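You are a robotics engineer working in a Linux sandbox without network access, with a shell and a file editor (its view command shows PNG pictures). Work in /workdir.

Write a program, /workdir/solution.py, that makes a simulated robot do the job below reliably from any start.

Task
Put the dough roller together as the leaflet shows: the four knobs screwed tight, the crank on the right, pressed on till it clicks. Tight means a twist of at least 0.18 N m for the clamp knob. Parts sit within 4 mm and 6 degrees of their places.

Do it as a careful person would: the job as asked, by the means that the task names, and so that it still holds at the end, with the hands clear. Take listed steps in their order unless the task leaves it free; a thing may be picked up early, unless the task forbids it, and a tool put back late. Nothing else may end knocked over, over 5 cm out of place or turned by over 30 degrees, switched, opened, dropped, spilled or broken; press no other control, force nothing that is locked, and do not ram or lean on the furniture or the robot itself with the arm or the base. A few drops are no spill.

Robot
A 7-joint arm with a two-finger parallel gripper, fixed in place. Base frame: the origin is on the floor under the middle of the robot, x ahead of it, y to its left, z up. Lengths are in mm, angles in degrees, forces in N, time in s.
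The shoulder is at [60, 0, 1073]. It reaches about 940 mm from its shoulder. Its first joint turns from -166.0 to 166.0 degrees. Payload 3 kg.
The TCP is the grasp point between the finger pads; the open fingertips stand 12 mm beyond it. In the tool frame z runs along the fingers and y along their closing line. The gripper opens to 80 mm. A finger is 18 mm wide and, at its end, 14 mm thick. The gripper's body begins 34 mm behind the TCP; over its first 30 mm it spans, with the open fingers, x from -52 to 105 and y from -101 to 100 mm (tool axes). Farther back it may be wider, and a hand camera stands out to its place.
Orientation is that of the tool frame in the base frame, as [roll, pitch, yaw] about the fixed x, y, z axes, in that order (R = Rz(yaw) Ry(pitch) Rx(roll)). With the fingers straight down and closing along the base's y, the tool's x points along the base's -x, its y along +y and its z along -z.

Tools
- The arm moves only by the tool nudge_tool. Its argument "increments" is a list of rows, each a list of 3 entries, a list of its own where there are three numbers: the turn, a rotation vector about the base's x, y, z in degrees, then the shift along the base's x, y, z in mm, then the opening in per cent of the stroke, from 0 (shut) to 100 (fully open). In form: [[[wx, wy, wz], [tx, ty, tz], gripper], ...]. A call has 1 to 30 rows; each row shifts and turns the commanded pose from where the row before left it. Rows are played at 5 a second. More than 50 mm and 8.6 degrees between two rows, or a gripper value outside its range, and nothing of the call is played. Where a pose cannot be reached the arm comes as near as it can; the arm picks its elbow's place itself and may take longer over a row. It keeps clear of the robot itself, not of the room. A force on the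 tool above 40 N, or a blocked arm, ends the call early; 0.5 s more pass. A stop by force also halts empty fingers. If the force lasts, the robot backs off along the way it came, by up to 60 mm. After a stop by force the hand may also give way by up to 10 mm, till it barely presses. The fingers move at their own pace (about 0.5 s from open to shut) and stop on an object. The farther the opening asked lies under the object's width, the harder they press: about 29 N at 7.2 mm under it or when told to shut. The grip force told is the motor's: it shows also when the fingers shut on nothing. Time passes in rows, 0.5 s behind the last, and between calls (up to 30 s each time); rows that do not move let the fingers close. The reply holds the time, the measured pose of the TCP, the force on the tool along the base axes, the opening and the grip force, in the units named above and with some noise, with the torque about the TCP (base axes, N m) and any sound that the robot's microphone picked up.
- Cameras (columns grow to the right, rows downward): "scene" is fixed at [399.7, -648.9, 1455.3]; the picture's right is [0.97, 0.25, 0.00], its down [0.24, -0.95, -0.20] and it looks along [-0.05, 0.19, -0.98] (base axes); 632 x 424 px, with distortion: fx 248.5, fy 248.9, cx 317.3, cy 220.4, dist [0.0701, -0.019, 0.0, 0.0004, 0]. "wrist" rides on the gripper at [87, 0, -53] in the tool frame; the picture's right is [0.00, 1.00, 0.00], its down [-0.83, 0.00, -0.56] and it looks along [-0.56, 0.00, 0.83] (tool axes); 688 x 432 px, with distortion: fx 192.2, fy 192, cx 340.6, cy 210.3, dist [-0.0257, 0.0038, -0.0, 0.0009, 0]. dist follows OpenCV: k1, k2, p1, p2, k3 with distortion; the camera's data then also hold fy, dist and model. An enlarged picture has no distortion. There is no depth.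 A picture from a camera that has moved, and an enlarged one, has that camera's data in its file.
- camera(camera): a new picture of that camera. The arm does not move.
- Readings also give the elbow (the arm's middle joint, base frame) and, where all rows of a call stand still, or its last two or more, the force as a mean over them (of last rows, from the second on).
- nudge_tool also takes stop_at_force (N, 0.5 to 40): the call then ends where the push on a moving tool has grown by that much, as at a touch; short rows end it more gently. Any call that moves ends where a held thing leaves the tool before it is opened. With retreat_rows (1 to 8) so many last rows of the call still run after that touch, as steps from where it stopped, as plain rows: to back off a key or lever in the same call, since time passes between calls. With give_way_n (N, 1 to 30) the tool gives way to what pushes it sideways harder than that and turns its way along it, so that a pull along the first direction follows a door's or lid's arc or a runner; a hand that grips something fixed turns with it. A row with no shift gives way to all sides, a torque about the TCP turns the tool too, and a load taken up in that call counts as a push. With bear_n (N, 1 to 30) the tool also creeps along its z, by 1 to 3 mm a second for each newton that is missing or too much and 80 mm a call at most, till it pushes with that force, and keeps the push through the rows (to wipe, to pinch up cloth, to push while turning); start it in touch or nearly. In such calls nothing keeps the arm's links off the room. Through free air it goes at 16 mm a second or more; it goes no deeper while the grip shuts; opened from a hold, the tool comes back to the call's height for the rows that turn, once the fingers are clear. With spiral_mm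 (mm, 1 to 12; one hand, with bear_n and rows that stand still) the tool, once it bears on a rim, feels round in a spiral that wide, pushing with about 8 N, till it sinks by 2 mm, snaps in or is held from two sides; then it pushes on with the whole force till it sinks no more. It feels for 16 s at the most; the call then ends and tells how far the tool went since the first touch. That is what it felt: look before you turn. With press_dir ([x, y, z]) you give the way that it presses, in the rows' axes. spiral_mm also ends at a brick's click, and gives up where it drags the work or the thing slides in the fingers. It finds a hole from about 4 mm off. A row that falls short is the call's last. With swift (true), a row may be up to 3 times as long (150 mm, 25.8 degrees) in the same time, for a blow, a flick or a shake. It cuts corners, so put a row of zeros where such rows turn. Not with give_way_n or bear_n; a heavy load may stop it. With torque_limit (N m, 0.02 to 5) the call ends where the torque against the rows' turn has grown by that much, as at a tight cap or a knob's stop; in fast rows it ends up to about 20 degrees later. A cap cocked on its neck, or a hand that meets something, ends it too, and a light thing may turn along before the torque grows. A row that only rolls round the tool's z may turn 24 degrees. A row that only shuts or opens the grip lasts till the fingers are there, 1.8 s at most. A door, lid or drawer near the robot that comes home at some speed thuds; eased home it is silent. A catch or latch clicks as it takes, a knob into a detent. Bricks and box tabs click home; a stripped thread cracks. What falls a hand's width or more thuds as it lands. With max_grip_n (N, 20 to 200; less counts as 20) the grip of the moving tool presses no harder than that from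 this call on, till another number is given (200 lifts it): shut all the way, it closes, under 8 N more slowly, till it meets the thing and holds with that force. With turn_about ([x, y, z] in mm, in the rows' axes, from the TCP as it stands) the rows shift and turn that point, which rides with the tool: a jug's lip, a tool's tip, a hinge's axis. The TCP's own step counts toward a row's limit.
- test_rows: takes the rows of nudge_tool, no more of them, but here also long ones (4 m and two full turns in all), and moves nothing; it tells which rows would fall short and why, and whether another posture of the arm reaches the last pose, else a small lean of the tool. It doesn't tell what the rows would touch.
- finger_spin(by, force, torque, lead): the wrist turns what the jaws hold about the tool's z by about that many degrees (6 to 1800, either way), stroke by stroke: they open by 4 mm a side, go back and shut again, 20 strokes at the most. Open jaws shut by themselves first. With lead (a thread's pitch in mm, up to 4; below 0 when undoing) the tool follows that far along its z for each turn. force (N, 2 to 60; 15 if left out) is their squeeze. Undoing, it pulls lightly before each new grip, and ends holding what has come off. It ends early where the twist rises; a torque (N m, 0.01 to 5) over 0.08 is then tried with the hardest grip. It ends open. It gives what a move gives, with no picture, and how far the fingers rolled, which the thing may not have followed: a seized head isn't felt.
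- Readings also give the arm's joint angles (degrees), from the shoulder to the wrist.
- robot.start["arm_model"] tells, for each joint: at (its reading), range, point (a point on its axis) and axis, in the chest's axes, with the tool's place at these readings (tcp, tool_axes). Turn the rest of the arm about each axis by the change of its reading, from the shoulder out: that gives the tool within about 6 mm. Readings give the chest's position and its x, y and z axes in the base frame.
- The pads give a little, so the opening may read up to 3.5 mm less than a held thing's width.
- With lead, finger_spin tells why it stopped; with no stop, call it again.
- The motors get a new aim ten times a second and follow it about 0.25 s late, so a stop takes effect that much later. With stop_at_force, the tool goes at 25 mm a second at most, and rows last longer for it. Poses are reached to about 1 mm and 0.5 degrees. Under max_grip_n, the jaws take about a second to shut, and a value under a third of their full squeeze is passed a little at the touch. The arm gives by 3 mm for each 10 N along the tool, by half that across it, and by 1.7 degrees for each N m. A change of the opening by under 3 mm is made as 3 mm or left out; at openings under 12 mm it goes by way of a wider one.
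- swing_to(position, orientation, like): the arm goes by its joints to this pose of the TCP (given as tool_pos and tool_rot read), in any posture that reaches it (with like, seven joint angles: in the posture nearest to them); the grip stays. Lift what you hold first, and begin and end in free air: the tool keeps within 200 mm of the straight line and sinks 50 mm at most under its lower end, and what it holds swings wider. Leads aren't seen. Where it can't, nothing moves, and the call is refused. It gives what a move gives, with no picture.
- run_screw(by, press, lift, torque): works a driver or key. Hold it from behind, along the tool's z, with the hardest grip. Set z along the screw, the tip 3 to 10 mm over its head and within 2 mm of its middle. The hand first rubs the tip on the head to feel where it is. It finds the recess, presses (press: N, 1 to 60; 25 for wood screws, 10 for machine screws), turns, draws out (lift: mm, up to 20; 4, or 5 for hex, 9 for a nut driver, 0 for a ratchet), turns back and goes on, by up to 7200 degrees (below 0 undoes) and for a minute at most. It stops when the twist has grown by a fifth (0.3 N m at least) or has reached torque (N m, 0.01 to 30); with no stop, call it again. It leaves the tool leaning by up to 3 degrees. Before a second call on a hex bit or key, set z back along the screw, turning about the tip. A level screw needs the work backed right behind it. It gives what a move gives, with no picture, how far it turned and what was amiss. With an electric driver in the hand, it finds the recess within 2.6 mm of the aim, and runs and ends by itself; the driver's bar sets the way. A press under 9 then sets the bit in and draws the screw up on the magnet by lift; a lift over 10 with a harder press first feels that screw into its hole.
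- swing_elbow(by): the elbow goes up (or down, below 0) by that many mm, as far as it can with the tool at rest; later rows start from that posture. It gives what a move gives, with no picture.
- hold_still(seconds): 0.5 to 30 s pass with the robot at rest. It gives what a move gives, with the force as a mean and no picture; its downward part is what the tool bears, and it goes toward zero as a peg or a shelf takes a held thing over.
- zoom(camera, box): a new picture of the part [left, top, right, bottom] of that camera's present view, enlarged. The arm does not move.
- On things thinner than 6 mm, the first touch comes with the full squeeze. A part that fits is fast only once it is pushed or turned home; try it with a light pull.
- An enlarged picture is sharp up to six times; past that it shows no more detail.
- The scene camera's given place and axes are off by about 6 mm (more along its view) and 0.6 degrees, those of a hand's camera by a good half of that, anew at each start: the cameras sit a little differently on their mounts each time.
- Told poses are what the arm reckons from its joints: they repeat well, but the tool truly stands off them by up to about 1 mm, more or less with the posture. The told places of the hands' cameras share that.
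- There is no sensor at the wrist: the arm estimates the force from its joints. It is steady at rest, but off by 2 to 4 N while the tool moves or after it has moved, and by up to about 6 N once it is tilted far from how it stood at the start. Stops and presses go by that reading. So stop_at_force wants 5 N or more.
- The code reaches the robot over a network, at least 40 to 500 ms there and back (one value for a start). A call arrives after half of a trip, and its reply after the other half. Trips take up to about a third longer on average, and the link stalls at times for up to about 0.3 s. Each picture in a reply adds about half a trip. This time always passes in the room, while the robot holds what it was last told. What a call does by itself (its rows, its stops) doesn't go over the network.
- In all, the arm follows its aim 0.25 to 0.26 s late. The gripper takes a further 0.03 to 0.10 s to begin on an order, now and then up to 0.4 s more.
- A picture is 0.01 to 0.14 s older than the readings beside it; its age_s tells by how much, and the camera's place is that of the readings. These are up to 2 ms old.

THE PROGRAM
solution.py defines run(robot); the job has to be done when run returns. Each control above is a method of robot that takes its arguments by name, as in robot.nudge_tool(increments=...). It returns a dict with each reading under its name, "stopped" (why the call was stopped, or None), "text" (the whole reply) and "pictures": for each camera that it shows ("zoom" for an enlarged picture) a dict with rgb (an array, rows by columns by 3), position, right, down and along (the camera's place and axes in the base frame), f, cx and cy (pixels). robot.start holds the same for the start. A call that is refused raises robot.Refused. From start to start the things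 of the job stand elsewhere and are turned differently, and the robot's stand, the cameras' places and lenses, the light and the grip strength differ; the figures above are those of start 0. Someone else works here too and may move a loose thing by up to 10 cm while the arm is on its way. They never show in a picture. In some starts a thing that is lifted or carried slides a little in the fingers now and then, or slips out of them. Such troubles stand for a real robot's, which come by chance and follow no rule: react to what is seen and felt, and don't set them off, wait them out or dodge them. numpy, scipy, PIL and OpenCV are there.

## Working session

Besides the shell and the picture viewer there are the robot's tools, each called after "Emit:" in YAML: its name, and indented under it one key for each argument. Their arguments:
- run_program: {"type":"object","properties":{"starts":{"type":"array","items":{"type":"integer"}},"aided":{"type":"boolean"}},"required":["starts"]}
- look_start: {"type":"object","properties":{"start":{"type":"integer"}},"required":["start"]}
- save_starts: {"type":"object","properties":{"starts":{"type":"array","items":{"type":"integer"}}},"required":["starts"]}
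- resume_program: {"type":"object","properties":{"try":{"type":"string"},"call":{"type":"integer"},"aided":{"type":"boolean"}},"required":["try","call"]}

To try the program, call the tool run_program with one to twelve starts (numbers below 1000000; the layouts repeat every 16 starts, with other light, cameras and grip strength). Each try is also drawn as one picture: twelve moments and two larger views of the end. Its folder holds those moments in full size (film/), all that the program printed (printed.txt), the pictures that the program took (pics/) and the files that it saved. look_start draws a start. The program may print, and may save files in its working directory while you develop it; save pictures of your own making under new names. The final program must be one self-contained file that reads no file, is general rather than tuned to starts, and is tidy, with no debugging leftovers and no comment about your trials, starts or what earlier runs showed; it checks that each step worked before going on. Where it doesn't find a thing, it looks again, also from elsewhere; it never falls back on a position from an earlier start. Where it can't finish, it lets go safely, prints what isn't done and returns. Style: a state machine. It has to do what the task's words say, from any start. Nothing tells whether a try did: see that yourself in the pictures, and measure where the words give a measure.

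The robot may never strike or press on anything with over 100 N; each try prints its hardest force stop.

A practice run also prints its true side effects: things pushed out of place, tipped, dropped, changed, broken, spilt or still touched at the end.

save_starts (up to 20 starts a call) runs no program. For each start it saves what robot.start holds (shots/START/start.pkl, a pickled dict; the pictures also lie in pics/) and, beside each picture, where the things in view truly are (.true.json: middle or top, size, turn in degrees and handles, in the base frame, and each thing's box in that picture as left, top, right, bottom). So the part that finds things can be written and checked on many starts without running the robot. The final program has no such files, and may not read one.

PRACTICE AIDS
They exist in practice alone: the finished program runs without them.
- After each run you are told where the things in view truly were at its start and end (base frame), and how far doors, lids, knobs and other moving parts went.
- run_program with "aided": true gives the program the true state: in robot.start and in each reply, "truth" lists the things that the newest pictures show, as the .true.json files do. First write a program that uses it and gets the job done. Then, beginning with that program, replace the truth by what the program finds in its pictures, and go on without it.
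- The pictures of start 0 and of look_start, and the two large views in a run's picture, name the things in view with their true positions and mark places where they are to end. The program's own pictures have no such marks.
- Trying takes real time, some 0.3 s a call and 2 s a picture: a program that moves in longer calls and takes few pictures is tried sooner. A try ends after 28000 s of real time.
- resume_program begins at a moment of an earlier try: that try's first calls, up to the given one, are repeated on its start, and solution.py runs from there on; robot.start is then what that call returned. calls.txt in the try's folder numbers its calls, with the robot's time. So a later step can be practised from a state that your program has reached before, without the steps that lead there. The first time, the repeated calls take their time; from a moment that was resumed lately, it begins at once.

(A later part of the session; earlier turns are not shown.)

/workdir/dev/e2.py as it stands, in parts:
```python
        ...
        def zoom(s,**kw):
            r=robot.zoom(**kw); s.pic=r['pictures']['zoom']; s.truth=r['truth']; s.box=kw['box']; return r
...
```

```bash
cd /workdir && cat src/c_vision.py src/d_search.py
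```

```text
# --------------------------------------------------------------------------
# Pictures, and fitting shapes to the edges in them
# --------------------------------------------------------------------------

def camera_pose(picture):
    axes = np.c_[picture["right"], picture["down"], picture["along"]]
    return pose(picture["position"], Rotation.from_matrix(axes).as_matrix())


def sample(image, uv):
    uv = np.asarray(uv, np.float32)
    return cv2.remap(image, uv[..., 0], uv[..., 1], cv2.INTER_LINEAR, borderMode=cv2.BORDER_REPLICATE)


def log_colour(rgb):
    """Red over green, green over blue and brightness, as logarithms: shadows change only the last."""
    L = np.log(cv2.GaussianBlur(rgb.astype(np.float32), (0, 0), 1.0) + 6)
    return np.dstack([L[..., 0] - L[..., 1], L[..., 1] - L[..., 2], L.mean(2)])


class View:
    """A picture without distortion. cover lists (shape, pose) of what rides with the camera."""

    def __init__(self, picture, correction=np.eye(4), tool=None, cover=()):
        self.rgb, self.tool, self.cover = picture["rgb"], tool, list(cover)
        self.told = camera_pose(picture)
        self.cam = self.told @ correction
        self.f, self.centre = picture["f"], np.array([picture["cx"], picture["cy"]])
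        lab = cv2.cvtColor(self.rgb.astype(np.float32) / 255, cv2.COLOR_RGB2Lab)
        self.lab = cv2.GaussianBlur(lab * np.float32([1, 1.6, 1.6]), (0, 0), 0.8)

    @property
    def eye(self):
        return self.cam[:3, 3]

    def project(self, P):
        q = apply(inv(self.cam), P)
        depth = np.maximum(q[..., 2], 1.0)
        return self.centre + self.f * q[..., :2] / depth[..., None], depth

    def rays(self, uv):
        uv = np.atleast_2d(uv)
        return np.c_[(uv - self.centre) / self.f, np.ones(len(uv))] @ self.cam[:3, :3].T

    def on_plane(self, uv, height):
        rays = self.rays(uv)
        return self.eye + rays * ((height - self.eye[2]) / np.minimum(rays[:, 2], -1e-3))[:, None]

    def shows(self, P, others=(), border=4):
        """Which points lie in the picture and behind none of the other things."""
        uv = self.project(P)[0]
        seen = ((uv > border) & (uv < np.array(self.rgb.shape[1::-1]) - border - 1)).all(1)
        for shape, T in [*self.cover, *others]:
            back = inv(T)
            seen[seen] = ~shape.hides(apply(back, self.eye), apply(back, P[seen]), 0.6)
        return seen


class Edges:
    """The edge points of a posed shape that a view shows."""

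    def __init__(self, view, shape, T, others=()):
        eye = apply(inv(T), view.eye)
        E = shape.outline(eye)
        E = E[~shape.hides(eye, E[:, :3], -0.5)]
        self.all_weight = E[:, 6].sum()
        E = E[view.shows(apply(T, E[:, :3]), others)]
        self.view, self.P, self.weight = view, apply(T, E[:, :3]), E[:, 6]
        self.uv, self.depth = view.project(self.P)
        t = view.project(self.P + 0.1 * E[:, 3:6] @ T[:3, :3].T)[0] - self.uv
        length = np.linalg.norm(t, axis=1) + 1e-9
        self.weight = self.weight * np.clip(length * self.depth / (0.07 * view.f), 0.1, 1)
        self.tangent = t / length[:, None]
        self.normal = self.tangent[:, ::-1] * (-1, 1)
        self.mm = self.depth / view.f       # the size of a pixel

    def search(self, reach):
        """The way to the best edge within reach (mm), across each point, and its strength (0 to 1)."""
        if not len(self.P):
            return np.zeros(0), np.zeros(0)
        span = max(2.5, reach / self.mm.mean())
        s = np.arange(-np.ceil(span) - 1, np.ceil(span) + 1.1, 0.5)
        line = self.uv[:, None] + s[:, None] * self.normal[:, None]
        profile = sum(sample(self.view.lab, line + k * self.tangent[:, None]) for k in (-1.5, 0, 1.5)) / 3
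        step, s = np.linalg.norm(profile[:, 4:] - profile[:, :-4], axis=2), s[3:-3]
        a, b, c = step[:, :-2], step[:, 1:-1], step[:, 2:]
        merit = ((b >= c) & (b > a)) * np.sqrt(b) * np.exp(-0.7 * (s / span) ** 2)
        rows, best = np.arange(len(merit)), merit.argmax(1)
        a, b, c = a[rows, best], b[rows, best], c[rows, best]
        found = merit[rows, best] > 0
        offset = s[best] + 0.25 * (a - c) / np.minimum(a - 2 * b + c, -1e-6)
        return np.where(found, offset, 0) * self.mm, found * np.clip((b - 1.5) / 5, 0, 1)

    def directions(self):
        """For each point the direction in space whose component moves it across its edge."""
        q = apply(inv(self.view.cam), self.P)
        return np.c_[self.normal, -(self.normal * q[:, :2]).sum(1) / self.depth] @ self.view.cam[:3, :3].T


def robust_step(J, r, weight, scale, stiffness, offset):
    d = np.zeros(J.shape[1])
    for _ in range(5):
        w = weight / (1 + ((r - J @ d) / scale) ** 2) ** 2
        d = np.linalg.solve(J.T @ (J * w[:, None]) + stiffness, J.T @ (w * r) - stiffness @ offset)
    return d


def stiffness_of(sigmas, axes=np.eye(3)):
    """From how far a pose may be off: three sigmas in mm, three in degrees, along the given axes."""
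    k = np.diag(1 / np.r_[sigmas[:3], np.radians(sigmas[3:])] ** 2)
    both = np.kron(np.eye(2), axes)
    return both @ k @ both.T


def moved(T, d):
    return pose(T[:3, 3] + d[:3], Rotation.from_rotvec(d[3:6]).as_matrix() @ T[:3, :3])


def difference(T, start):
    return np.r_[T[:3, 3] - start[:3, 3], np.radians(rotvec(T[:3, :3] @ start[:3, :3].T))]


def fit(shape, start, views, stiffness, others=(), reaches=(4, 3, 2, 1.2, 0.8, 0.8)):
    """Moves a shape from start until its edges lie on those in the views."""
    T = start
    for reach in reaches:
        J, r, w = [], [], []
        for view in views:
            e = Edges(view, shape, T, others)
            offset, strength = e.search(reach)
            m = e.directions()
            J.append(np.c_[m, np.cross(e.P - T[:3, 3], m)])
            r.append(offset)
            w.append(strength * e.weight / (0.6 + 2 * e.mm ** 2))
        if not sum(map(len, r)):
            break
        T = moved(T, robust_step(np.vstack(J), np.concatenate(r), np.concatenate(w), 0.4 * reach + 0.1,
                                 stiffness, difference(T, start)))
    return T


Support = namedtuple("Support", "share merit views")


def edge_support(shape, T, views, others=(), least=0.4):
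    """How well the views that show enough of a shape bear out its edges, and how many views these are."""
    hit, seen, count = 0.0, 1e-6, 0
    for view in views:
        e = Edges(view, shape, T, others)
        if e.weight.sum() > least * e.all_weight:
            offset, strength = e.search(1.0)
            hit += (e.weight * strength * np.exp(-0.5 * (offset / (0.3 + 0.7 * e.mm)) ** 2)).sum()
            seen, count = seen + e.weight.sum(), count + 1
    return Support(hit / seen, (hit - 0.45 * seen) * shape.step, count)


def calibrate(views, T, correction):
    """Finds how the hand's camera sits on its mount, from views of the frame; also the frame's pose."""
    start, stiffness = T, np.zeros((12, 12))
    stiffness[:6, :6] = stiffness_of((20, 20, 20, 0.002, 0.002, 10))
    stiffness[6:, 6:] = stiffness_of((5, 5, 5, 0.5, 0.5, 0.5))
    for reach in (7, 6, 5, 4, 3, 2, 1.5, 1, 1, 1):
        J, r, w = [], [], []
        for view in views:
            view.cam = view.told @ correction
            e = Edges(view, FRAME, T)
            offset, strength = e.search(reach)
            m, axes = e.directions(), view.cam[:3, :3]
            J.append(np.c_[m, np.cross(e.P - T[:3, 3], m), -m @ axes, -np.cross(e.P - view.eye, m) @ axes])
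            r.append(offset)
            w.append(strength * e.weight)
        d = robust_step(np.vstack(J), np.concatenate(r), np.concatenate(w), 0.4 * reach + 0.1, stiffness,
                        np.r_[difference(T, start), difference(correction, np.eye(4))])
        T, correction = moved(T, d), correction @ moved(np.eye(4), d[6:])
    for view in views:
        view.cam = view.told @ correction
    return T, correction


# --------------------------------------------------------------------------
# Searching a picture for a shape by its colours and edges
# --------------------------------------------------------------------------

EDGE_BINS = 8


def material_maps(rgb, table):
    """How much each pixel looks like each material, judged against the table's colour."""
    picture = log_colour(rgb)
    if table is None:
        table = np.median(picture[::4, ::4], axis=(0, 1))
    a, b, light = (picture - np.float32(table)).transpose(2, 0, 1)
    grey, red = -a - b, (a - b - 0.3) / 0.15
    steel = np.minimum((grey - 0.12) / 0.08, (light + 0.8) / 0.3)
    maps = {RED: red, LABEL: -red, STEEL: steel, MIRROR: np.clip(steel, -0.2, 1), BRASS: (b - 0.1) / 0.1,
            CREAM: np.minimum.reduce([(grey - 0.08) / 0.05, (0.34 - grey) / 0.08, (light + 0.15) / 0.25]),
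            BLACK: np.maximum(np.minimum((grey - 0.13) / 0.07, (-0.25 - light) / 0.2),
                              np.minimum((-1.1 - light) / 0.25, -red)),
            WOOD: np.minimum((-grey - 0.13) / 0.07, -red),
            PAPER: np.maximum(np.minimum((grey - 0.05) / 0.05, (light + 0.7) / 0.3), np.minimum(red, 0))}
    return [maps[k] for k in range(EDGE)]


def edge_maps(lab, slack):
    """For each direction, whether an edge runs across it within so many pixels."""
    gx, gy = (cv2.Sobel(lab, cv2.CV_32F, *d, scale=0.25) for d in ((1, 0), (0, 1)))
    xx, xy, yy = (cv2.blur((u * v).sum(2), (3, 3)) for u, v in ((gx, gx), (gx, gy), (gy, gy)))
    disc = cv2.getStructuringElement(cv2.MORPH_ELLIPSE, (2 * round(slack) + 1,) * 2)
    maps = []
    for angle in np.arange(EDGE_BINS) * np.pi / EDGE_BINS:
        c, s = np.float32([np.cos(angle), np.sin(angle)])
        step = np.sqrt(np.maximum(c * c * xx + 2 * c * s * xy + s * s * yy, 0))
        strength = np.clip((step - 2) / 4, 0, 1) * (step * step > 0.85 * (xx + yy))
        maps.append(2 * cv2.GaussianBlur(cv2.dilate(strength, disc), (0, 0), slack / 2) - 0.9)
    return maps


class Clues:
    """What the pixels of a view speak for: maps from -1 to 1, with 0 where nothing is known."""

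    def __init__(self, view, level, table=None, known=()):
        self.view = view
        ground = view.on_plane(np.array(view.rgb.shape[1::-1]) / 2, level)
        slack = np.clip(1.8 * view.f / view.project(ground)[1][0], 1.5, 8)
        self.maps = np.clip(material_maps(view.rgb, table) + edge_maps(view.lab, slack), -1, 1)
        self.maps[:, [0, -1]] = self.maps[:, :, [0, -1]] = 0
        self.erase([*view.cover, *known])

    def erase(self, things, grow=2.0):
        rows, columns = self.maps.shape[1:]
        uv = np.mgrid[1:columns + 2:3, 1:rows + 2:3].T
        far = self.view.eye + 3000 * self.view.rays(uv.reshape(-1, 2))
        hidden = np.zeros(len(far), bool)
        for shape, T in things:
            hidden |= shape.hides(apply(inv(T), self.view.eye), apply(inv(T), far), grow)
        self.maps[:, hidden.reshape(uv.shape[:2]).repeat(3, 0).repeat(3, 1)[:rows, :columns]] = 0

    def blobs(self, colour, height, least):
        """The pixels in and just around each patch of a colour that covers so many square mm at that height."""
        mask = (cv2.blur(self.maps[colour], (3, 3)) > 0.15).astype(np.uint8)
        count, labels, stats, middles = cv2.connectedComponentsWithStats(
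            cv2.morphologyEx(mask, cv2.MORPH_CLOSE, np.ones((5, 5), np.uint8)))
        size = self.view.project(self.view.on_plane(middles, height))[1] / self.view.f
        return [np.argwhere(cv2.dilate(np.uint8(labels == k), np.ones((1 + 2 * int(4 / size[k]),) * 2)))[:, ::-1]
                for k in range(1, count)
                if stats[k, cv2.CC_STAT_AREA] > max(20, least / size[k] ** 2) and 80 < size[k] * self.view.f < 2000]

    def paint(self, shape, T):
        """The skin that tells a shape's colour: pixels, materials and areas. Pale sides mirror the table."""
        eye, S = apply(inv(T), self.view.eye), shape.skin
        look = eye - S[:, :3]
        weight = S[:, 7] * (look * S[:, 3:6]).sum(1) / np.linalg.norm(look, axis=1)
        pale = np.isin(S[:, 6], (CREAM, STEEL, MIRROR))
        weight[pale] *= np.clip(2.5 * S[pale, 3:6] @ T[2, :3] - 0.8, 0, 1)
        keep = np.flatnonzero((weight > 0) & (S[:, 6] >= 0))
        keep = keep[~shape.hides(eye, S[keep, :3], -0.5)]
        uv, depth = self.view.project(apply(T, S[keep, :3]))
        return uv, S[keep, 6].astype(int), weight[keep] * (self.view.f / depth) ** 2

    def draw(self, shape, T):
        """The same for its edges, each as a band."""
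        e = Edges(self.view, shape, T)
        bins = np.rint(heading(e.normal.T) * EDGE_BINS / 180).astype(int) % EDGE_BINS
        return e.uv, EDGE + bins, 3.0 * shape.step * e.weight / e.mm ** 2

    def read(self, uv, layers):
        rows, columns = self.maps.shape[1:]
        uv = np.rint(uv).astype(np.int32)
        at = np.clip(uv[..., 1], 0, rows - 1) * columns + np.clip(uv[..., 0], 0, columns - 1)
        return self.maps.take(at + layers * rows * columns)

    def likeness(self, shape, T):
        """How well the colours bear out a pose: the mean over the skin in view, and the share that is in view."""
        uv, colours, area = self.paint(shape, T)
        value = self.read(uv, colours)
        seen = area @ (value != 0) + 1e-6
        return area @ value / seen, seen / (area.sum() + 1e-3)

    def slide(self, shape, T, pixels):
        """Moves a pose on its level till its main colour centres on the best of the pixels: score, pose, pixel."""
        def carried(T, start, end):
            a, b = self.view.on_plane([start, end], T[2, 3] + 10)
            return shifted(T, b - a)

        T = carried(T, self.view.project(T[:3, 3] + 10 * Z)[0], pixels.mean(0))
        uv, layers, area = map(np.concatenate, zip(self.paint(shape, T), self.draw(shape, T)))
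        main = area * (layers == shape.colour)
        if not main.sum():
            return -np.inf, T, pixels[0]
        anchor = main @ uv / main.sum()
        scores = self.read(np.float32(uv - anchor) + np.float32(pixels[:, None]), layers) @ area
        best = pixels[scores.argmax()]
        return scores.max(), carried(T, anchor, best), best

    def match(self, shape, blob, levels):
        """The likely poses of a shape in a blob, up to two for each way in which it can lie; the best first."""
        step = max(2, int(np.sqrt(len(blob) / 150)))
        pixels = blob[(blob % step == 0).all(1)]
        if not len(pixels):
            return []
        near = np.mgrid[-3:4, -3:4].reshape(2, -1).T * step / 3
        spot = self.view.on_plane(pixels.mean(0), np.mean(levels))[0]
        rise = (levels[1] - levels[0]) / 3 if len(levels) > 1 else 0
        rough = []
        for R, height, yaws in shape.rests:
            tried = sorted((self.slide(shape, pose((*spot[:2], level + height), turn(Z, yaw) @ R), pixels)
                            for yaw in yaws for level in levels), key=lambda t: -t[0])
            other = [t for t in tried if np.linalg.norm(rotvec(t[1][:3, :3] @ tried[0][1][:3, :3].T)) > 70]
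            rough += [(*t, len(yaws)) for t in tried[:1] + other[:1 if max(yaws) > 180 else 0]]
        enough = max(1e-6, 0.45 * max(t[0] for t in rough))
        found = [max((self.slide(shape, pose(T[:3, 3] + dz * Z, turn(Z, yaw) @ T[:3, :3]), pixel + near)
                      for yaw in (0, -3, 3, -6, 6)[:count] for dz in {-rise, 0, rise}), key=lambda t: t[0])
                 for score, T, pixel, count in rough if score > enough]
        return [t[:2] for t in sorted(found, key=lambda t: -t[0])]
```

```bash
cd /workdir && cat src/f_scene.py && cat dev/data.py && cat dev/t_surv.py
```

```text
# --------------------------------------------------------------------------
# What is known about the table
# --------------------------------------------------------------------------

Sighting = namedtuple("Sighting", "thing support")


def flat(mm, degrees, height=0.3):
    """The stiffness of something that stands flat on the table."""
    return stiffness_of((mm, mm, height, 0.002, 0.002, degrees))


def appraise(shape, starts, views, stiffness, others, reaches=(4, 3, 2, 1.2, 0.8, 0.8), least=0.4):
    """The best of the fits from several starts."""
    poses = [fit(shape, T, views, stiffness, others, reaches) for T in starts]
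    return max((Sighting(Thing(shape, T), edge_support(shape, T, views, others, least)) for T in poses),
               key=lambda sighting: sighting.support.merit if sighting.support.views else -np.inf)


def with_twins(thing):
    return [thing.pose] + [thing.pose @ twin for twin in thing.shape.twins]


def sight_frame(view, levels, table=None):
    """What may be the frame in a view, the best first."""
    clues = Clues(view, np.mean(levels), table)
    found = [appraise(FRAME, [T], [view], flat(15, 5, 15), (), (8, 6, 5, 4, 3, 2, 1.5, 1))
             for blob in clues.blobs(RED, np.mean(levels), 4000) for _, T in clues.match(FRAME, blob, levels)
             if clues.likeness(FRAME, T)[0] > 0.4]
    return sorted((s for s in found if s.support.views), key=lambda s: -s.support.share)


def table_colour(views, frame):
    P = apply(frame, [(x, y, 0) for x in range(-100, 101, 10) for y in (-110, -100, 100, 110)])
    spots = [sample(log_colour(view.rgb), view.project(P)[0][None])[0][view.shows(P, [Thing(FRAME, frame)])]
             for view in views]
    return np.median(np.vstack(spots), axis=0)


def rough_calibration(views, frame, table):
    """The frame's pose and the camera's offset that explain where the views show the frame."""
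    A, b, yaws = [np.c_[0 * np.eye(3), 0.1 * np.eye(3)], np.c_[0.05 * np.eye(3), 0 * np.eye(3)]], [0 * X] * 2, [0]
    for view in views:
        for thing, support in sight_frame(view, frame[2, 3] + np.array([-12, 0, 12]), table)[:1]:
            d = difference(thing.pose, frame)
            if support.share > 0.45 and np.linalg.norm(d[:3]) < 60 and abs(d[5]) < 0.2:
                A.append(np.c_[np.eye(3), -view.cam[:3, :3]])
                b.append(d[:3])
                yaws.append(d[5])
    solution = np.linalg.lstsq(np.vstack(A), np.concatenate(b), rcond=None)[0]
    return moved(frame, np.r_[solution[:3], 0, 0, np.median(yaws)]), pose(solution[3:])


class Scene:
    def __init__(self, frame, table):
        self.frame, self.table = frame, table
        self.fitted = []        # parts on the frame, in the frame's axes
        self.loose = []         # parts that lie about
        self.around = {}        # board, cradle and leaflet by their shapes

    @property
    def level(self):
        return self.frame[2, 3]

    def machine(self):
        return [Thing(FRAME, self.frame)] + [Thing(shape, self.frame @ T) for shape, T in self.fitted]

    def everything(self, but=None):
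        return [t for t in [*self.machine(), *self.loose, *self.around.values()] if t is not but]

    def standing(self, but=None):
        """The things that can hide a part."""
        return [t for t in self.everything(but) if t.shape not in (BOARD, CRADLE)]

    def free_seats(self, shape):
        taken = [T[:3, 3] for other, T in self.fitted if other is shape]
        return [seat for seat in JOINTS[shape].seats if all(np.linalg.norm(seat - p) > 20 for p in taken)]

    def missing(self, shape):
        return len(self.free_seats(shape)) - sum(t.shape is shape for t in self.loose)

    def forget(self, thing):
        self.loose = [t for t in self.loose if t is not thing]

    def near_frame(self, p):
        return np.linalg.norm(p[:2] - self.frame[:2, 3]) < 700

    def find_large(self, shape, views, least):
        """Looks for the board or the leaflet."""
        others = self.standing(self.around.get(shape))
        guesses = []
        for view in views:
            clues = Clues(view, self.level, self.table, others)
            guesses += [(score * (view.project(T[:3, 3])[1] / view.f) ** 2, T)
                        for blob in clues.blobs(shape.colour, self.level, least)
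                        for score, T in clues.match(shape, blob, [self.level])
                        if self.near_frame(T[:3, 3]) and not overlap(Thing(shape, T), others[0], 10)]
        starts = [T for _, T in sorted(guesses, key=lambda guess: -guess[0])[:6]]
        if starts:
            thing, support = appraise(shape, starts, views, flat(15, 6), others, (14, 12, 9, 6, 4, 3, 2, 1), 0.25)
            thing, support = appraise(shape, with_twins(thing), views, flat(4, 2), others, least=0.25)
            log("large", shape.name, thing.pose, support)  # dbg
            if support.share > 0.25:
                self.around[shape] = thing

    def note_cradle(self):
        """The cradle lies under the rollers."""
        poses = [t.pose for t in self.loose if t.shape in ROLLERS]
        if poses and CRADLE not in self.around:
            x, y, _ = np.mean([T[:3, 3] for T in poses], axis=0)
            self.around[CRADLE] = Thing(CRADLE, pose((x, y, self.level), turn(Z, heading(poses[0][:3, 0]))))

    def judge(self, shape, T, views, others):
        """Fits a loose part from a guess and from its look-alikes."""
        stiffness = stiffness_of((5, 5, 1.5, 3, 3, 8) if shape in ROLLERS else (5, 5, 4, 6, 6, 8))
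        first = appraise(shape, [T], views, stiffness, others)
        if first.support.share < 0.3 or (shape is CRANK and first.support.share > 0.8):
            return first
        return appraise(shape, with_twins(first.thing), views, stiffness, others)

    def accept(self, sightings, clues):
        """Adds the sightings that the pictures bear out, the best first."""
        added = []
        for thing, support in sorted(sightings, key=lambda s: -s.support.merit):
            looks = np.array([c.likeness(*thing) for c in clues])
            colour = looks[:, 0] @ looks[:, 1] / (looks[:, 1].sum() + 1e-6)
            sure = support.share + 0.3 * colour > (0.66 if support.views > 1 else 0.78)
            if (sure and self.missing(thing.shape) > 0 and lowest(thing) > self.level - 7
                    and not any(overlap(thing, other) for other in self.standing())):
                log("seen", thing.shape.name, thing.pose, support, colour)  # dbg
                self.loose.append(thing)
                added.append(thing)
        for c in clues:
            c.erase(added)
        return added

    def review(self, views):
        """Measures the loose parts anew that the views show, drops those that are gone, looks for the missing."""
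        shown = [t for t in self.loose if edge_support(*t, views, self.standing(t), 0.7).views]
        again = [self.judge(*t, views, self.standing(t)) for t in shown]
        for thing in shown:
            self.forget(thing)
        clues = [Clues(view, self.level, self.table, self.standing()) for view in views]
        self.accept(again, clues)
        for group in ((TALL, TOP, KNOB), ROLLERS, (CRANK,)):
            for c in clues:
                while self.accept([s for shape in group if self.missing(shape) > 0
                                   for s in self.discover(shape, c, views)], clues):
                    pass
        self.note_cradle()
        if BOARD in self.around:
            board, support = appraise(BOARD, with_twins(self.around[BOARD]), views, flat(1.5, 0.7),
                                      self.standing(), least=0.05)
            if support.share > 0.45:
                self.around[BOARD] = board

    def discover(self, shape, clues, views):
        """Sightings of a shape wherever a view shows its colour."""
        height = self.level + 20
        return [self.judge(shape, T, views, self.standing())
                for blob in clues.blobs(shape.colour, height, 1200 if shape in ROLLERS else 70)
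                if len(blob) < 0.3 * clues.maps[0].size and self.near_frame(clues.view.on_plane(blob.mean(0), height)[0])
                for _, T in clues.match(shape, blob, [self.level + 5])[:3]
                if np.all(np.array(clues.likeness(shape, T)) > (-0.3 if shape is TALL else 0.1, 0.4))]
import sys,glob,pickle
sys.path.insert(0,'/workdir/dev'); sys.path.insert(0,'/workdir')
from xlib import *
def load(k):
    return pickle.load(open(sorted(glob.glob(f'/workdir/runs/01[01]_start{k}/log.pkl'))[-1],'rb'))
def things(D):
    out={}
    for t in [D['start']['truth']]+[e['truth'] for e in D['log'] if 'truth' in e]:
        t=t.get('things',t) if isinstance(t,dict) else t
        for x in t: out[(x['name'],tuple(x['centre']))]=x
    return list(out.values())
def grid(ims,cols,w,name):
    ims=[cv2.resize(i,(w,int(w*0.63)),interpolation=cv2.INTER_AREA) for i in ims]
    ims=[i if i.ndim==3 else cv2.cvtColor(i,cv2.COLOR_GRAY2BGR) for i in ims]
    while len(ims)%cols: ims.append(0*ims[0])
    cv2.imwrite('/workdir/pics/'+name,np.vstack([np.hstack(ims[i:i+cols]) for i in range(0,len(ims),cols)]))
SH={'roller frame':FRAME,'drive roller':DRIVE,'plain roller':PLAIN,'tall bearing block':TALL,'top bearing block':TOP,'clamp knob':KNOB,'crank':CRANK,'parts board':BOARD}
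def true_pose(x):
    """approximate; None where the truth does not tell"""
    n,c=x['name'],np.array(x['centre']); R=turn(Z,x['yaw'])
    if n=='roller frame' or n=='parts board': return pose((*c[:2],740),R)
    if n=='plain roller': return pose(c,turn(Z,x['yaw']+90))
    if n=='drive roller': R=turn(Z,x['yaw']+90); return pose(c-9*R[:,0],R)
    if x['tilt']==0 and n!='crank': return pose(c,R)
    if x['tilt']==0: return pose(c-R@(27,0,36),R)
import json
def pics(run,kind='zoom'):
    out=[]
    for f in sorted(glob.glob(f'/workdir/runs/{run}*/pics/*_{kind}.json')):
        d=json.load(open(f)); d['rgb']=cv2.imread(f[:-4]+'png')[...,::-1].copy(); d['file']=f; out.append(d)
    return out
from t_det import *
import core
def report(D,found,views):
    T=things(D); out=[]
    for th in found:
        c=apply(th.pose,CEN.get(th.shape.name,(0,0,0)))
        L=[x for x in T if SH.get(x['name']) is th.shape]
        x=min(L,key=lambda x:np.linalg.norm(c-x['centre'])); d=np.linalg.norm(c-x['centre'])
        tilt=angle_between(th.pose[:3,2],Z) if th.shape not in(DRIVE,PLAIN) else 90
        sup=edge_support(*th,views)
        if d>3 or abs(tilt-x['tilt'])>6: out.append('%s:%.2f(d%.0f t%.0f/%d n%d)'%(th.shape.name[:2],sup.share,d,tilt,x['tilt'],sup.views))
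    return ' '.join(out)
if __name__=='__main__':
  for k in map(int,sys.argv[1:]):
    D,F,V,ref=setup(k); sc=Scene(F,ref); views=[v for e,v in V if e['tag']=='survey']; t0=time.time()
    sc.review(views); t1=time.time()
    sc.find_large(BOARD,views,12000)
    T={x['name']:x for x in things(D)}; ar=[]
    for th in sc.around.values():
        x=T.get({'board':'parts board','cradle':'roller cradle'}.get(th.shape.name,th.shape.name))
        ar.append('%s %.0f/%.0f'%(th.shape.name[:2],np.linalg.norm(th.pose[:2,3]-x['centre'][:2]),(heading(th.pose[:3,0])-x['yaw']+180)%360-180) if x else '?')
    print(k,'%.0f+%.0fs'%(t1-t0,time.time()-t1),report(D,sc.loose,views),'MISSING',[s.name for s in JOINTS if sc.missing(s)],ar,flush=True)
```

```bash
cd /workdir && cat dev/xlib.py && cat dev/e8.py | head -120 && cat dev/m.py
```

```text
import sys,pickle,time
sys.path.insert(0,'/workdir/dev')
from core import *
np.set_printoptions(precision=2,suppress=True,linewidth=160)
def truth(reply,name):
    t=reply['truth']
    if isinstance(t,dict): t=t.get('things',t)
    return [x for x in t if x['name']==name]
def show(T): return '%s %s'%(T[:3,3],Rotation.from_matrix(T[:3,:3]).as_euler('xyz',degrees=True))
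def overlay(view,items,name=None,scale=1):
    im=cv2.resize(view.rgb[...,::-1].copy(),None,fx=scale,fy=scale,interpolation=cv2.INTER_CUBIC)
    for shape,T in items:
        e=Edges(view,shape,T,[(s,U) for s,U in items if U is not T])
        for uv in e.uv:
            cv2.circle(im,tuple(np.round(((uv+0.5)*scale-0.5)*16).astype(int)),12,(0,255,0),-1,cv2.LINE_AA,4)
    if name: cv2.imwrite(name,im)
    return im
def view_pose(target,yaw,tilt,dist,off=-0.2):
    R=pointing_down(yaw,tilt)
    d=unit([off,0,1.])
    return pose(np.array(target)-R@d*dist-R@np.array([87,0,-53.]),R)
def go(arm,T,tag=''):
    q,c=arm.posture(T)
    t=arm.reply['t']; w=time.time()
    arm.swing(T,q)
    d=difference(T,arm.tool)
    print('swing',tag,'dt %.1f real %.1f'%(arm.reply['t']-t,time.time()-w),'err',d[:3],np.degrees(d[3:]),'q',arm.joints,'want',q)
def say(arm,tag):
    r=arm.reply
    print(tag,'t',r['t'],'p',arm.tool[:3,3],'F',r['contact_force'],'M',r['wrist_torque'],'w',r['gripper_width'],r['grip_force'],'stopped',r['stopped'])
    extra=[l for l in r['text'].split('\n') if not any(l.startswith(k) for k in ('t:','tool_pos','tool_rot','contact_force','wrist_torque','gripper_width','grip_force','joint angles','elbow','chest','truth'))]
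    extra=[l for l in extra if not l.startswith(('joints allow','mean force'))]
    if extra: print('   ',' | '.join(extra)[:300])
def frame_points(F):
    return apply(F,[(x,y,z) for x in(-110,110) for y in(-70,70) for z in (0,20)]+[(x,y,144) for x in(-88,88) for y in(-27,27)])
def calib(arm,F):
    az=arm.azimuth(F[:3,3]); views=[]
    for yaw,tilt,dist in ((0,0,290),(85,10,260),(-85,10,260),(0,-25,260)):
        go(arm,view_pose(F[:3,3]+50*Z,az+yaw,tilt,dist))
        views.append(arm.look(frame_points(F)))
    F,arm.correction=calibrate(views,F,np.eye(4))
    print('frame',show(F),'corr',show(arm.correction))
    for v in views:
        U=fit(FRAME,F,[v],stiffness_of((5,5,.01,.01,.01,2)),reaches=(2,1,1)); print('  single',difference(U,F)[:3],np.degrees(difference(U,F)[5]),edge_support(FRAME,F,[v]))
    return F,views
import sys
sys.path.insert(0,'/workdir/dev')
from e4 import *
def run(robot):
    arm,F=boot(robot)
    def s(tag):
        r=arm.reply; print(tag,'yaw %.1f'%heading(arm.tool[:3,0]),'z %.1f'%arm.tool[2,3],'Mz',r['wrist_torque'][2],'w',r['gripper_width'],r['grip_force'],[(round(x['yaw']),x['centre'][2]) for x in truth(r,'clamp knob') if x['centre'][2]>800] if 'truth' in r else '',[l for l in r['text'].split('\n') if 'heard' in l or 'rolled' in l],r['stopped'])
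    print(arm.joints); arm.grip(0); s('gripped')
    for k in range(22):
        arm.play([arm.row(turn_by=-1.0*Z)]*(2 if k<10 else 6)+[arm.row()]*2); s('turn')
import sys,cv2,numpy as np,glob
"""m.py cols width files..."""
cols,w=int(sys.argv[1]),int(sys.argv[2])
ims=[cv2.imread(f) for f in sys.argv[3:]]
ims=[cv2.resize(i,(w,int(w*0.63)),interpolation=cv2.INTER_AREA) for i in ims]
for i,f in zip(ims,sys.argv[3:]): cv2.putText(i,f.split('/')[-1][:-4],(4,14),0,0.45,(255,255,0),1)
while len(ims)%cols: ims.append(0*ims[0])
cv2.imwrite('/workdir/pics/m.png',np.vstack([np.hstack(ims[i:i+cols]) for i in range(0,len(ims),cols)]))
```

View /workdir/start0/pics/000_scene.png

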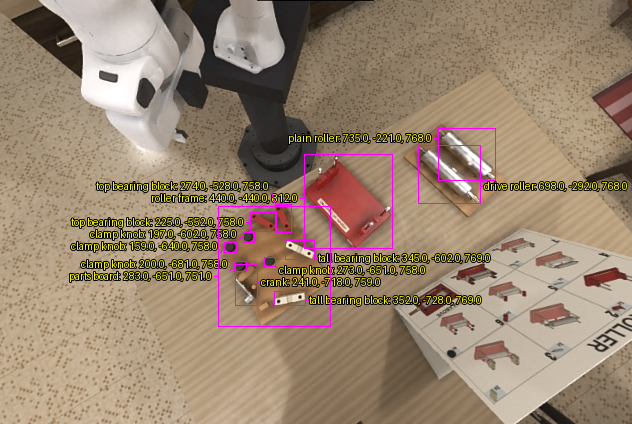

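```bash
cd /workdir && ls runs | tr '\n' ' ' && cat shots/0/pics/000_scene.true.json | head -c 3500 && ls shots/0 shots/0/pics && cat dev/t_det.py dev/t_frame.py
```

```text
001_start0 003_start0 004_start6 005_start10 006_start10 007_start1 008_start5 009_start5 010_start16 010_start17 010_start18 010_start19 010_start20 010_start21 010_start22 010_start23 011_start24 011_start25 011_start26 011_start27 011_start28 011_start29 011_start30 011_start31 012_start21 013_start21 014_start21 015_start21 016_start21 017_start21 018_start21 019_start21 020_start21 {"time_s": 0.0, "things": [{"name": "roller frame", "centre": [440.0, -440.0, 812.0], "size": [220.0, 140.0, 144.0], "yaw": -34.0, "tilt": 0, "foot_top_z": [740.0, 884.0], "box": [304, 154, 392, 248]}, {"name": "drive roller", "centre": [698.0, -292.0, 768.0], "size": [40.0, 40.0, 216.0], "yaw": -124.0, "tilt": 90, "foot_top_z": [747.0, 789.0], "box": [418, 145, 480, 203]}, {"name": "plain roller", "centre": [735.0, -221.0, 768.0], "size": [40.0, 40.0, 198.0], "yaw": -124.0, "tilt": 90, "foot_top_z": [747.0, 789.0], "box": [438, 128, 495, 180]}, {"name": "tall bearing block", "centre": [345.0, -602.0, 769.0], "size": [16.0, 76.0, 42.0], "yaw": 80.0, "tilt": 0, "foot_top_z": [748.0, 790.0], "box": [285, 240, 314, 259]}, {"name": "top bearing block", "centre": [274.0, -528.0, 758.0], "size": [16.0, 76.0, 20.0], "yaw": -141.0, "tilt": 0, "foot_top_z": [748.0, 768.0], "box": [275, 204, 291, 232]}, {"name": "tall bearing block", "centre": [352.0, -728.0, 769.0], "size": [16.0, 76.0, 42.0], "yaw": 115.0, "tilt": 0, "foot_top_z": [748.0, 790.0], "box": [274, 291, 305, 305]}, {"name": "top bearing block", "centre": [225.0, -552.0, 758.0], "size": [16.0, 76.0, 20.0], "yaw": -105.0, "tilt": 0, "foot_top_z": [748.0, 768.0], "box":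 [250, 212, 276, 231]}, {"name": "clamp knob", "centre": [197.0, -602.0, 758.0], "size": [26.0, 26.0, 20.0], "yaw": -135.0, "tilt": 0, "foot_top_z": [748.0, 768.0], "box": [243, 232, 254, 242]}, {"name": "clamp knob", "centre": [159.0, -640.0, 758.0], "size": [26.0, 26.0, 20.0], "yaw": -135.0, "tilt": 0, "foot_top_z": [748.0, 768.0], "box": [224, 242, 236, 252]}, {"name": "clamp knob", "centre": [273.0, -651.0, 758.0], "size": [26.0, 26.0, 20.0], "yaw": -180.0, "tilt": 0, "foot_top_z": [748.0, 768.0], "box": [264, 257, 275, 266]}, {"name": "clamp knob", "centre": [200.0, -681.0, 758.0], "size": [26.0, 26.0, 20.0], "yaw": -135.0, "tilt": 0, "foot_top_z": [748.0, 768.0], "box": [234, 261, 246, 271]}, {"name": "crank", "centre": [241.0, -718.0, 759.0], "size": [78.0, 24.0, 72.0], "yaw": 149.0, "tilt": 90, "foot_top_z": [745.0, 773.0], "box": [235, 264, 257, 305]}, {"name": "parts board", "centre": [283.0, -651.0, 751.0], "size": [210.0, 250.0, 22.0], "yaw": -135.0, "tilt": 0, "foot_top_z": [740.0, 762.0], "box": [218, 206, 330, 326]}]}shots/0:
pics
start.pkl

shots/0/pics:
000_scene.json
000_scene.png
000_scene.true.json
000_wrist.json
000_wrist.png
000_wrist.true.json
from data import *
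cal=pickle.load(open('/workdir/dev/cal2.pkl','rb'))
def table_ref(V,F):
    P=apply(F,[(x,y,0) for x in range(-100,101,10) for y in (-110,-100,100,110)])
    return np.median(np.vstack([sample(log_colour(v.rgb),v.project(P[v.shows(P,[(FRAME,F)])])[0][None])[0] for v in V]),axis=0)
def setup(k):
    D=load(k); F,C=cal[k]
    V=[(e,View(e['pic'],C,e['told'],[(make_hand(80),e['told'])])) for e in D['log'][1:]]
    return D,F,V,table_ref([v for e,v in V if e['tag']=='calib'],F)
CEN={'frame':(0,0,72),'drive roller':(9,0,0),'crank':(27,0,36),'board':(0,0,11)}
def nearest(e,shape,T):
    t=e['truth']; t=t.get('things',t) if isinstance(t,dict) else t
    c=apply(T,CEN.get(shape.name,(0,0,0)))
    L=[x for x in t if SH.get(x['name']) is shape]
    if not L: return 999,None
    x=min(L,key=lambda x:np.linalg.norm(c-x['centre']))
    return np.linalg.norm(c-x['centre']),x
if __name__=='__main__':
  for k in map(int,sys.argv[2:]):
    D,F,V,ref=setup(k); ims=[]
    for e,v in V:
        if e['tag']!=sys.argv[1]: continue
        c=Clues(v,740,ref,[(FRAME,F)]); items=[]; z=F[2,3]
        for shape,least,levels in ((DRIVE,1500,[z+8]),(PLAIN,1500,[z+8]),(TALL,250,[z+5]),(TOP,250,[z+5]),(KNOB,150,[z+5]),(CRANK,100,[z+5])):
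            t0=time.time(); out=[]
            for blob in c.blobs(shape.colour,z+20,least):
                for s,T in c.match(shape,blob,levels):
                    if s<=0: continue
                    l0=c.likeness(shape,T)
                    if l0[0]<0.2 or l0[1]<0.6: continue
                    T=fit(shape,T,[v],stiffness_of((5,5,3,4,4,6)),[(FRAME,F)])
                    sup=edge_support(shape,T,[v],[(FRAME,F)]); l=c.likeness(shape,T)
                    d,x=nearest(e,shape,T)
                    out.append('[%s%.0f e%.2f c%.2f/%.2f s%.2f t%.0f/%s]'%('*' if d<8 else '',d,sup[0],l[0],l[1],s/len(blob),angle_between(T[:3,2],Z),x and x['tilt']))
            if out: print(k,shape.name,'%.1fs'%(time.time()-t0),*out)
from data import *
for k in range(16,32):
    D=load(k); f=truth(D['start'],'roller frame')[0]
    F=pose((*f['centre'][:2],740),turn(Z,f['yaw']))
    for e,levels in ((D['log'][0],range(650,901,40)),(D['log'][1],range(690,811,20))):
        t0=time.time()
        v=View(e['pic'],cover=[(make_hand(80),e['told'])] if 'told' in e else []); c=Colours(v); out=[]
        for blob in c.blobs(RED,740,4000):
            for s,T in c.match(FRAME,blob,list(levels)):
                out.append((c.likeness(FRAME,T),s/len(blob),T))
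        out.sort(key=lambda o:-o[0][0]*min(o[1],1))
        print(k,e['tag'],'%.1fs'%(time.time()-t0),*['| %.2f %.2f %.2f %s %.0f'%(*o[0],o[1],difference(o[2],F)[:3].round(),np.degrees(difference(o[2],F)[5])) for o in out[:3]],end='')
        if 'told' in e:
            T=fit(FRAME,out[0][2],[v],stiffness_of((15,15,15,.01,.01,5)),reaches=(8,6,5,4,3,2,1.5,1))
            print(' fit',difference(T,F)[:3].round(1),'%.1f'%np.degrees(difference(T,F)[5]),'%.2f'%edge_support(FRAME,T,[v])[0],end='')
        print()
```

```bash
cd /workdir && cat dev/e3.py dev/e4.py | cut -c1-260; sed -n 1,60p dev/e5.py | cut -c1-260
```

```text
import sys
sys.path.insert(0,'/workdir/dev')
from data import *
def run(robot):
    arm=Arm(robot)
    F,arm.correction=pickle.load(open('/workdir/dev/cal2.pkl','rb'))[21]
    D=load(21); allt=things(dict(start=D['start'],log=D['log'][:4])); n=[0]
    def get(name): return [x for x in allt if x['name']==name]
    def snap(P,items,cover=()):
        v=arm.look(np.array(P),cover=cover); n[0]+=1; overlay(v,items,'v%02d.png'%n[0]); return v
    def lift(z=930):
        if arm.tool[2,3]<z: arm.line(shifted(arm.tool,Z*(z-arm.tool[2,3])))
    def measure(shape,T):
        lift(); c=T[:3,3]; V=[]
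        for dy in (-45,45):
            go(arm,view_pose(c,arm.azimuth(c)+dy,0,200,-0.3)); arm.play([arm.row()]); V.append(arm.look(corners(Thing(shape,T))))
        U=fit(shape,T,V,stiffness_of((3,3,3,2,2,3))); print('measured',shape.name,difference(U,T)[:3],np.degrees(difference(U,T)[3:]),edge_support(shape,U,V))
        return U
    def pick(shape,T,Gs,goals,w):
        c,G,goal=min(((arm.posture(G)[1]+arm.posture(g@inv(T)@G)[1],G,g) for G in Gs for g in goals),key=lambda o:o[0])
        arm.opening=w; lift(); arm.play([arm.row()]); go(arm,shifted(G,70*Z)); arm.line(shifted(G,15*Z),rest=1); arm.line(G,step=8,rest=1,stop_at_force=10); say(arm,'down')
        arm.grip(0); say(arm,'gripped'); H=inv(arm.tool)@T
        arm.line(shifted(G,170*Z),rest=2)
        v=arm.look(corners(Thing(shape,arm.tool@H)))
        H2=inv(v.tool)@fit(shape,v.tool@H,[v],stiffness_of((2,2,2,2,2,1)));print('in hand',show(H),'->',show(H2),edge_support(shape,v.tool@H2,[v])); n[0]+=1; overlay(v,[(shape,v.tool@H2)],'v%02d.png'%n[0])
        return H,H2,goal
    fitted=[]
    def put(shape,H,goal,above,depth,w):
        E=goal@inv(H)
        go(arm,shifted(E,(above+40)*Z)); arm.line(shifted(E,above*Z),step=15,rest=1); arm.line(shifted(E,above*Z),rest=1); say(arm,'over'); print(E[:3,3])
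        snap(frame_points(F),[(FRAME,F),(shape,arm.tool@H)]+fitted,cover=[])
        arm.line(shifted(E,-depth*Z),step=4,stop_at_force=10,rest=1); say(arm,'in')
        if w:
            arm.grip(w); say(arm,'open'); lift(); fitted.append((shape,goal))
            snap(frame_points(F),[(FRAME,F)]+fitted)
    def down(T,axis,dz): return [pose(T[:3,3]+dz*Z,pointing_down(heading(T[:3,axis])+a)) for a in (0,180)]
    flip=pose(R=turn(Z,180))
    # drive
    T=true_pose(get('drive roller')[0]); T=measure(DRIVE,T)
    H,H2,g=pick(DRIVE,T,down(T,0,2),[F@pose((0,0,SHAFT_Z))],62); put(DRIVE,H,g,20,3,55)
    for x,t in zip((-88,88),get('tall bearing block')):
        T=measure(TALL,true_pose(t)); g=F@pose((x,0,SHAFT_Z+21))
        H,H2,g=pick(TALL,T,down(T,1,17),[g,g@flip],36); put(TALL,H,g,75,2,26)
    T=measure(PLAIN,true_pose(get('plain roller')[0])); g=F@pose((0,0,SHAFT_Z+42))
    H,H2,g=pick(PLAIN,T,down(T,0,2),[g,g@flip],62); put(PLAIN,H,g,20,3,55)
    for k,(x,t) in enumerate(zip((-88,88),get('top bearing block'))):
        T=measure(TOP,true_pose(t)); g=F@pose((x,0,SHAFT_Z+52))
        if k==0: H,H2,g=pick(TOP,T,down(T,1,11),[g,g@flip],36); put(TOP,H,g,33,-13,26)
        else: H,H2,g=pick(TOP,T,down(T,0,6),[g,g@flip],80); put(TOP,H,g,33,2,80)
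    for (x,y),t in zip(((-88,-27),(-88,27),(88,-27),(88,27)),get('clamp knob')):
        T=measure(KNOB,true_pose(t)); T[:3,:3]=turn(Z,arm.azimuth(T[:3,3])); g=F@pose((x,y,STUD_TOP+10)); g[:3,:3]=turn(Z,arm.azimuth(g[:3,3]))
        H,H2,g=pick(KNOB,T,down(T,0,6)[:1],[g],44); put(KNOB,H,g,8,4,0)
        for k in range(4):
            arm.take(robot.finger_spin(by=1080,force=20,torque=0.25,lead=1.25)); say(arm,'spin')
            if 'twist' in arm.reply['text'] or 'torque limit' in arm.reply['text']: break
        arm.opening=40; arm.play([arm.row()]); lift(); fitted.append((KNOB,shifted(g,-7.5*Z))); snap(frame_points(F),[(FRAME,F)]+fitted)
        break
import sys
sys.path.insert(0,'/workdir/dev')
from t_det import *
def boot(robot):
    D=load(21); st=dict(D['start']); 
    class R2:
        start=st
        def __getattr__(s,k): return getattr(robot,k)
    arm=Arm(R2()); arm.take(robot.hold_still(seconds=0.5)); arm.opening=arm.width
    F,arm.correction=cal[21]
    return arm,F
def run(robot):
    arm,F=boot(robot); n=[0]
    D,_,V,ref=setup(21); sc=Scene(F,ref)
    def snap(P,items,cover=()):
        v=arm.look(np.array(P),cover=cover); n[0]+=1; overlay(v,items,'v%02d.png'%n[0]); return v
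    def lift(z=960):
        if arm.tool[2,3]<z: arm.line(shifted(arm.tool,Z*(z-arm.tool[2,3])))
    c=np.array([720,-443,756.]); V=[]; lift()
    for dy in (-45,45):
        go(arm,view_pose(c,arm.azimuth(c)+dy,-15,220,-0.3)); arm.play([arm.row()]); V.append(arm.look(c+np.array([[-50,-50,0],[50,50,0],[50,-50,0],[-50,50,0]]),margin=20))
    pickle.dump(V,open('/workdir/dev/crankV.pkl','wb')) if 0 else 0
    Ts=[fit(CRANK,pose(c-R@(27,0,36),R),V,stiffness_of((4,4,4,6,6,6))) for R in [turn(Z,-121+a)@turn(X,s) for a in (0,90,180,270) for s in (90,-90)]]
    T=max(Ts,key=lambda T:edge_support(CRANK,T,V).merit); print(show(T),edge_support(CRANK,T,V))
    for v in V: n[0]+=1; overlay(v,[(CRANK,T)],'v%02d.png'%n[0])
    p=apply(T,(56,0,33)); opts=[]
    for a in (0,180):
        G=pose(p+2*Z,pointing_down(heading(T[:3,2])+a))
        for s in (1,-1):
            g=F@pose((COLLAR_X,0,SHAFT_Z),np.c_[s*Y,s*Z,X]); E=g@inv(T)@G
            if E[2,2]<0: opts.append((a,arm.posture(G)[1],arm.posture(E)[1],G,g)); print(opts[-1][:3])
    _,_,_,G,g=opts[0]
    arm.opening=44; arm.play([arm.row()]); go(arm,shifted(G,70*Z)); arm.line(shifted(G,15*Z),rest=1); arm.line(G,step=8,rest=1,stop_at_force=10); say(arm,'down')
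    arm.grip(0); say(arm,'gripped'); H=inv(arm.tool)@T
    arm.line(shifted(G,170*Z),rest=3); say(arm,'lifted')
    v=arm.look(corners(Thing(CRANK,arm.tool@H)))
    H2=inv(v.tool)@fit(CRANK,v.tool@H,[v],stiffness_of((2,2,2,4,4,4)));print('in hand',show(H),'->',show(H2),edge_support(CRANK,v.tool@H2,[v])); n[0]+=1; overlay(v,[(CRANK,v.tool@H2)],'v%02d.png'%n[0])
    E=g@inv(H2); out=F[:3,0]; print(show(E))
    go(arm,shifted(E,out*60+Z*100)); arm.line(shifted(E,out*22)); arm.line(shifted(E,out*22),rest=2); say(arm,'before')
    items=lambda:[(FRAME,F),(DRIVE,F@pose((0,0,SHAFT_Z))),(CRANK,arm.tool@H2)]
    P=apply(F,[(80,-70,40),(150,70,40),(80,70,110),(150,-70,110)])
    snap(P,items())
    pickle.dump(dict(E=E,H2=H2),open('/workdir/dev/crank.pkl','wb'))
    for d in (14,10,7,5,3,1,-1,-3,-5):
        arm.line(shifted(E,out*d),step=2,rest=2,stop_at_force=25); say(arm,'d %d at %.1f'%(d,(arm.tool[:3,3]-E[:3,3])@out))
        if d in (5,-1,-5): snap(P,items())
        if 'click' in arm.reply['text']: break
    snap(P,items())
    arm.grip(44); say(arm,'open'); lift(900); snap(P,items()[:2])
import sys
sys.path.insert(0,'/workdir/dev')
from e4 import *
def run(robot):
    arm,F=boot(robot); n=[0]
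    T=pose((764.67,-437.89,754.92),Rotation.from_euler('xyz',(90.16,-3.26,-121.57),degrees=True).as_matrix())
    G=pose(apply(T,(56,0,38))+2*Z,pointing_down(heading(T[:3,2])+0)); 
    if (G[:3,0]@arm.tool[:3,0])<0: G=pose(G[:3,3],pointing_down(heading(T[:3,2])+180))
    arm.line(shifted(G,15*Z),rest=1); arm.line(G,step=8,rest=1,stop_at_force=10); say(arm,'down')
    arm.grip(0); say(arm,'gripped'); H=[inv(arm.tool)@T]
    arm.line(shifted(G,170*Z),rest=1); say(arm,'lifted')
    def hand(tag):
        v=arm.look(corners(Thing(CRANK,arm.tool@H[0])))
        H[0]=inv(v.tool)@fit(CRANK,v.tool@H[0],[v],stiffness_of((2,2,2,4,4,4)),reaches=(6,5,4,3,2,1,1));print(tag,arm.reply['t'],show(H[0]),apply(H[0],(56,0,38)),'%.2f'%edge_support(CRANK,v.tool@H[0],[v]).share,arm.width); n[0]+=1; overlay(v,[(CRANK,v.tool@H[0
    for k in range(4):
        hand('still'); arm.take(robot.hold_still(seconds=4))
    hand('still')
    T0=arm.tool
    for k in range(3):
        go(arm,pose(T0[:3,3]+(-100,100*(k+1),30),turn(Z,-70*(k+1))@T0[:3,:3])); hand('swung')
    for k in range(3):
        arm.line(shifted(arm.tool,(0,200*(-1)**k,0)),rest=1); hand('line')
```

```bash
cd /workdir && ls runs/012_start21/pics | sed 's/.*_//' | sort | uniq -c; wc -l runs/012_start21/calls.txt; sed -n '1,14p' runs/012_start21/calls.txt | cut -c1-170; grep -n -i "spin\|rolled" runs/012_start21/printed.txt | cut -c1-420 | head -8; python3 -c "
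import cv2,glob
print(cv2.imread(sorted(glob.glob('runs/012_start21/pics/*zoom.png'))[0]).shape)"; ls -la --time-style=full-iso runs/012_start21/pics | sed -n '4p;$p'
```

```text
      1 scene.json
      1 scene.png
      1 wrist.json
      1 wrist.png
     35 zoom.json
     35 zoom.png
159 runs/012_start21/calls.txt
1 2.9 s swing_to
2 3.7 s nudge_tool
3 3.8 s zoom
4 6.8 s swing_to
5 7.6 s nudge_tool
6 7.7 s zoom
7 9.1 s nudge_tool
8 9.9 s nudge_tool
9 12.1 s swing_to
10 13.3 s nudge_tool
11 14.7 s nudge_tool
12 15.9 s nudge_tool
13 17.9 s nudge_tool
14 18.0 s zoom
118:spin t 265.2 p [603.   61.  898.1] F [-0.8, 0.5, -1.9] M [-0.13, -0.16, -0.05] w 39.4 0.0 stopped None
119:    mean force: [-0.85, 0.41, -1.79] | fingers rolled: 1000.0 | strokes: 7
120:spin t 332.8 p [602.7  61.  895.3] F [-0.3, -0.1, -1.1] M [-0.05, -0.09, -0.04] w 39.8 0.0 stopped the twist at the wrist rose to the torque asked for
121:    mean force: [-0.2, -0.4, -0.86] | fingers rolled: 865.0 | strokes: 7 | stopped: the twist at the wrist rose to the torque asked for
(433, 688, 3)
-rw-r--r-- 1 agent agent    270 1970-01-01 00:00:00.000000000 +0000 000_scene.json
-rw-r--r-- 1 agent agent 394165 1970-01-01 00:00:00.000000000 +0000 190_zoom.png
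```

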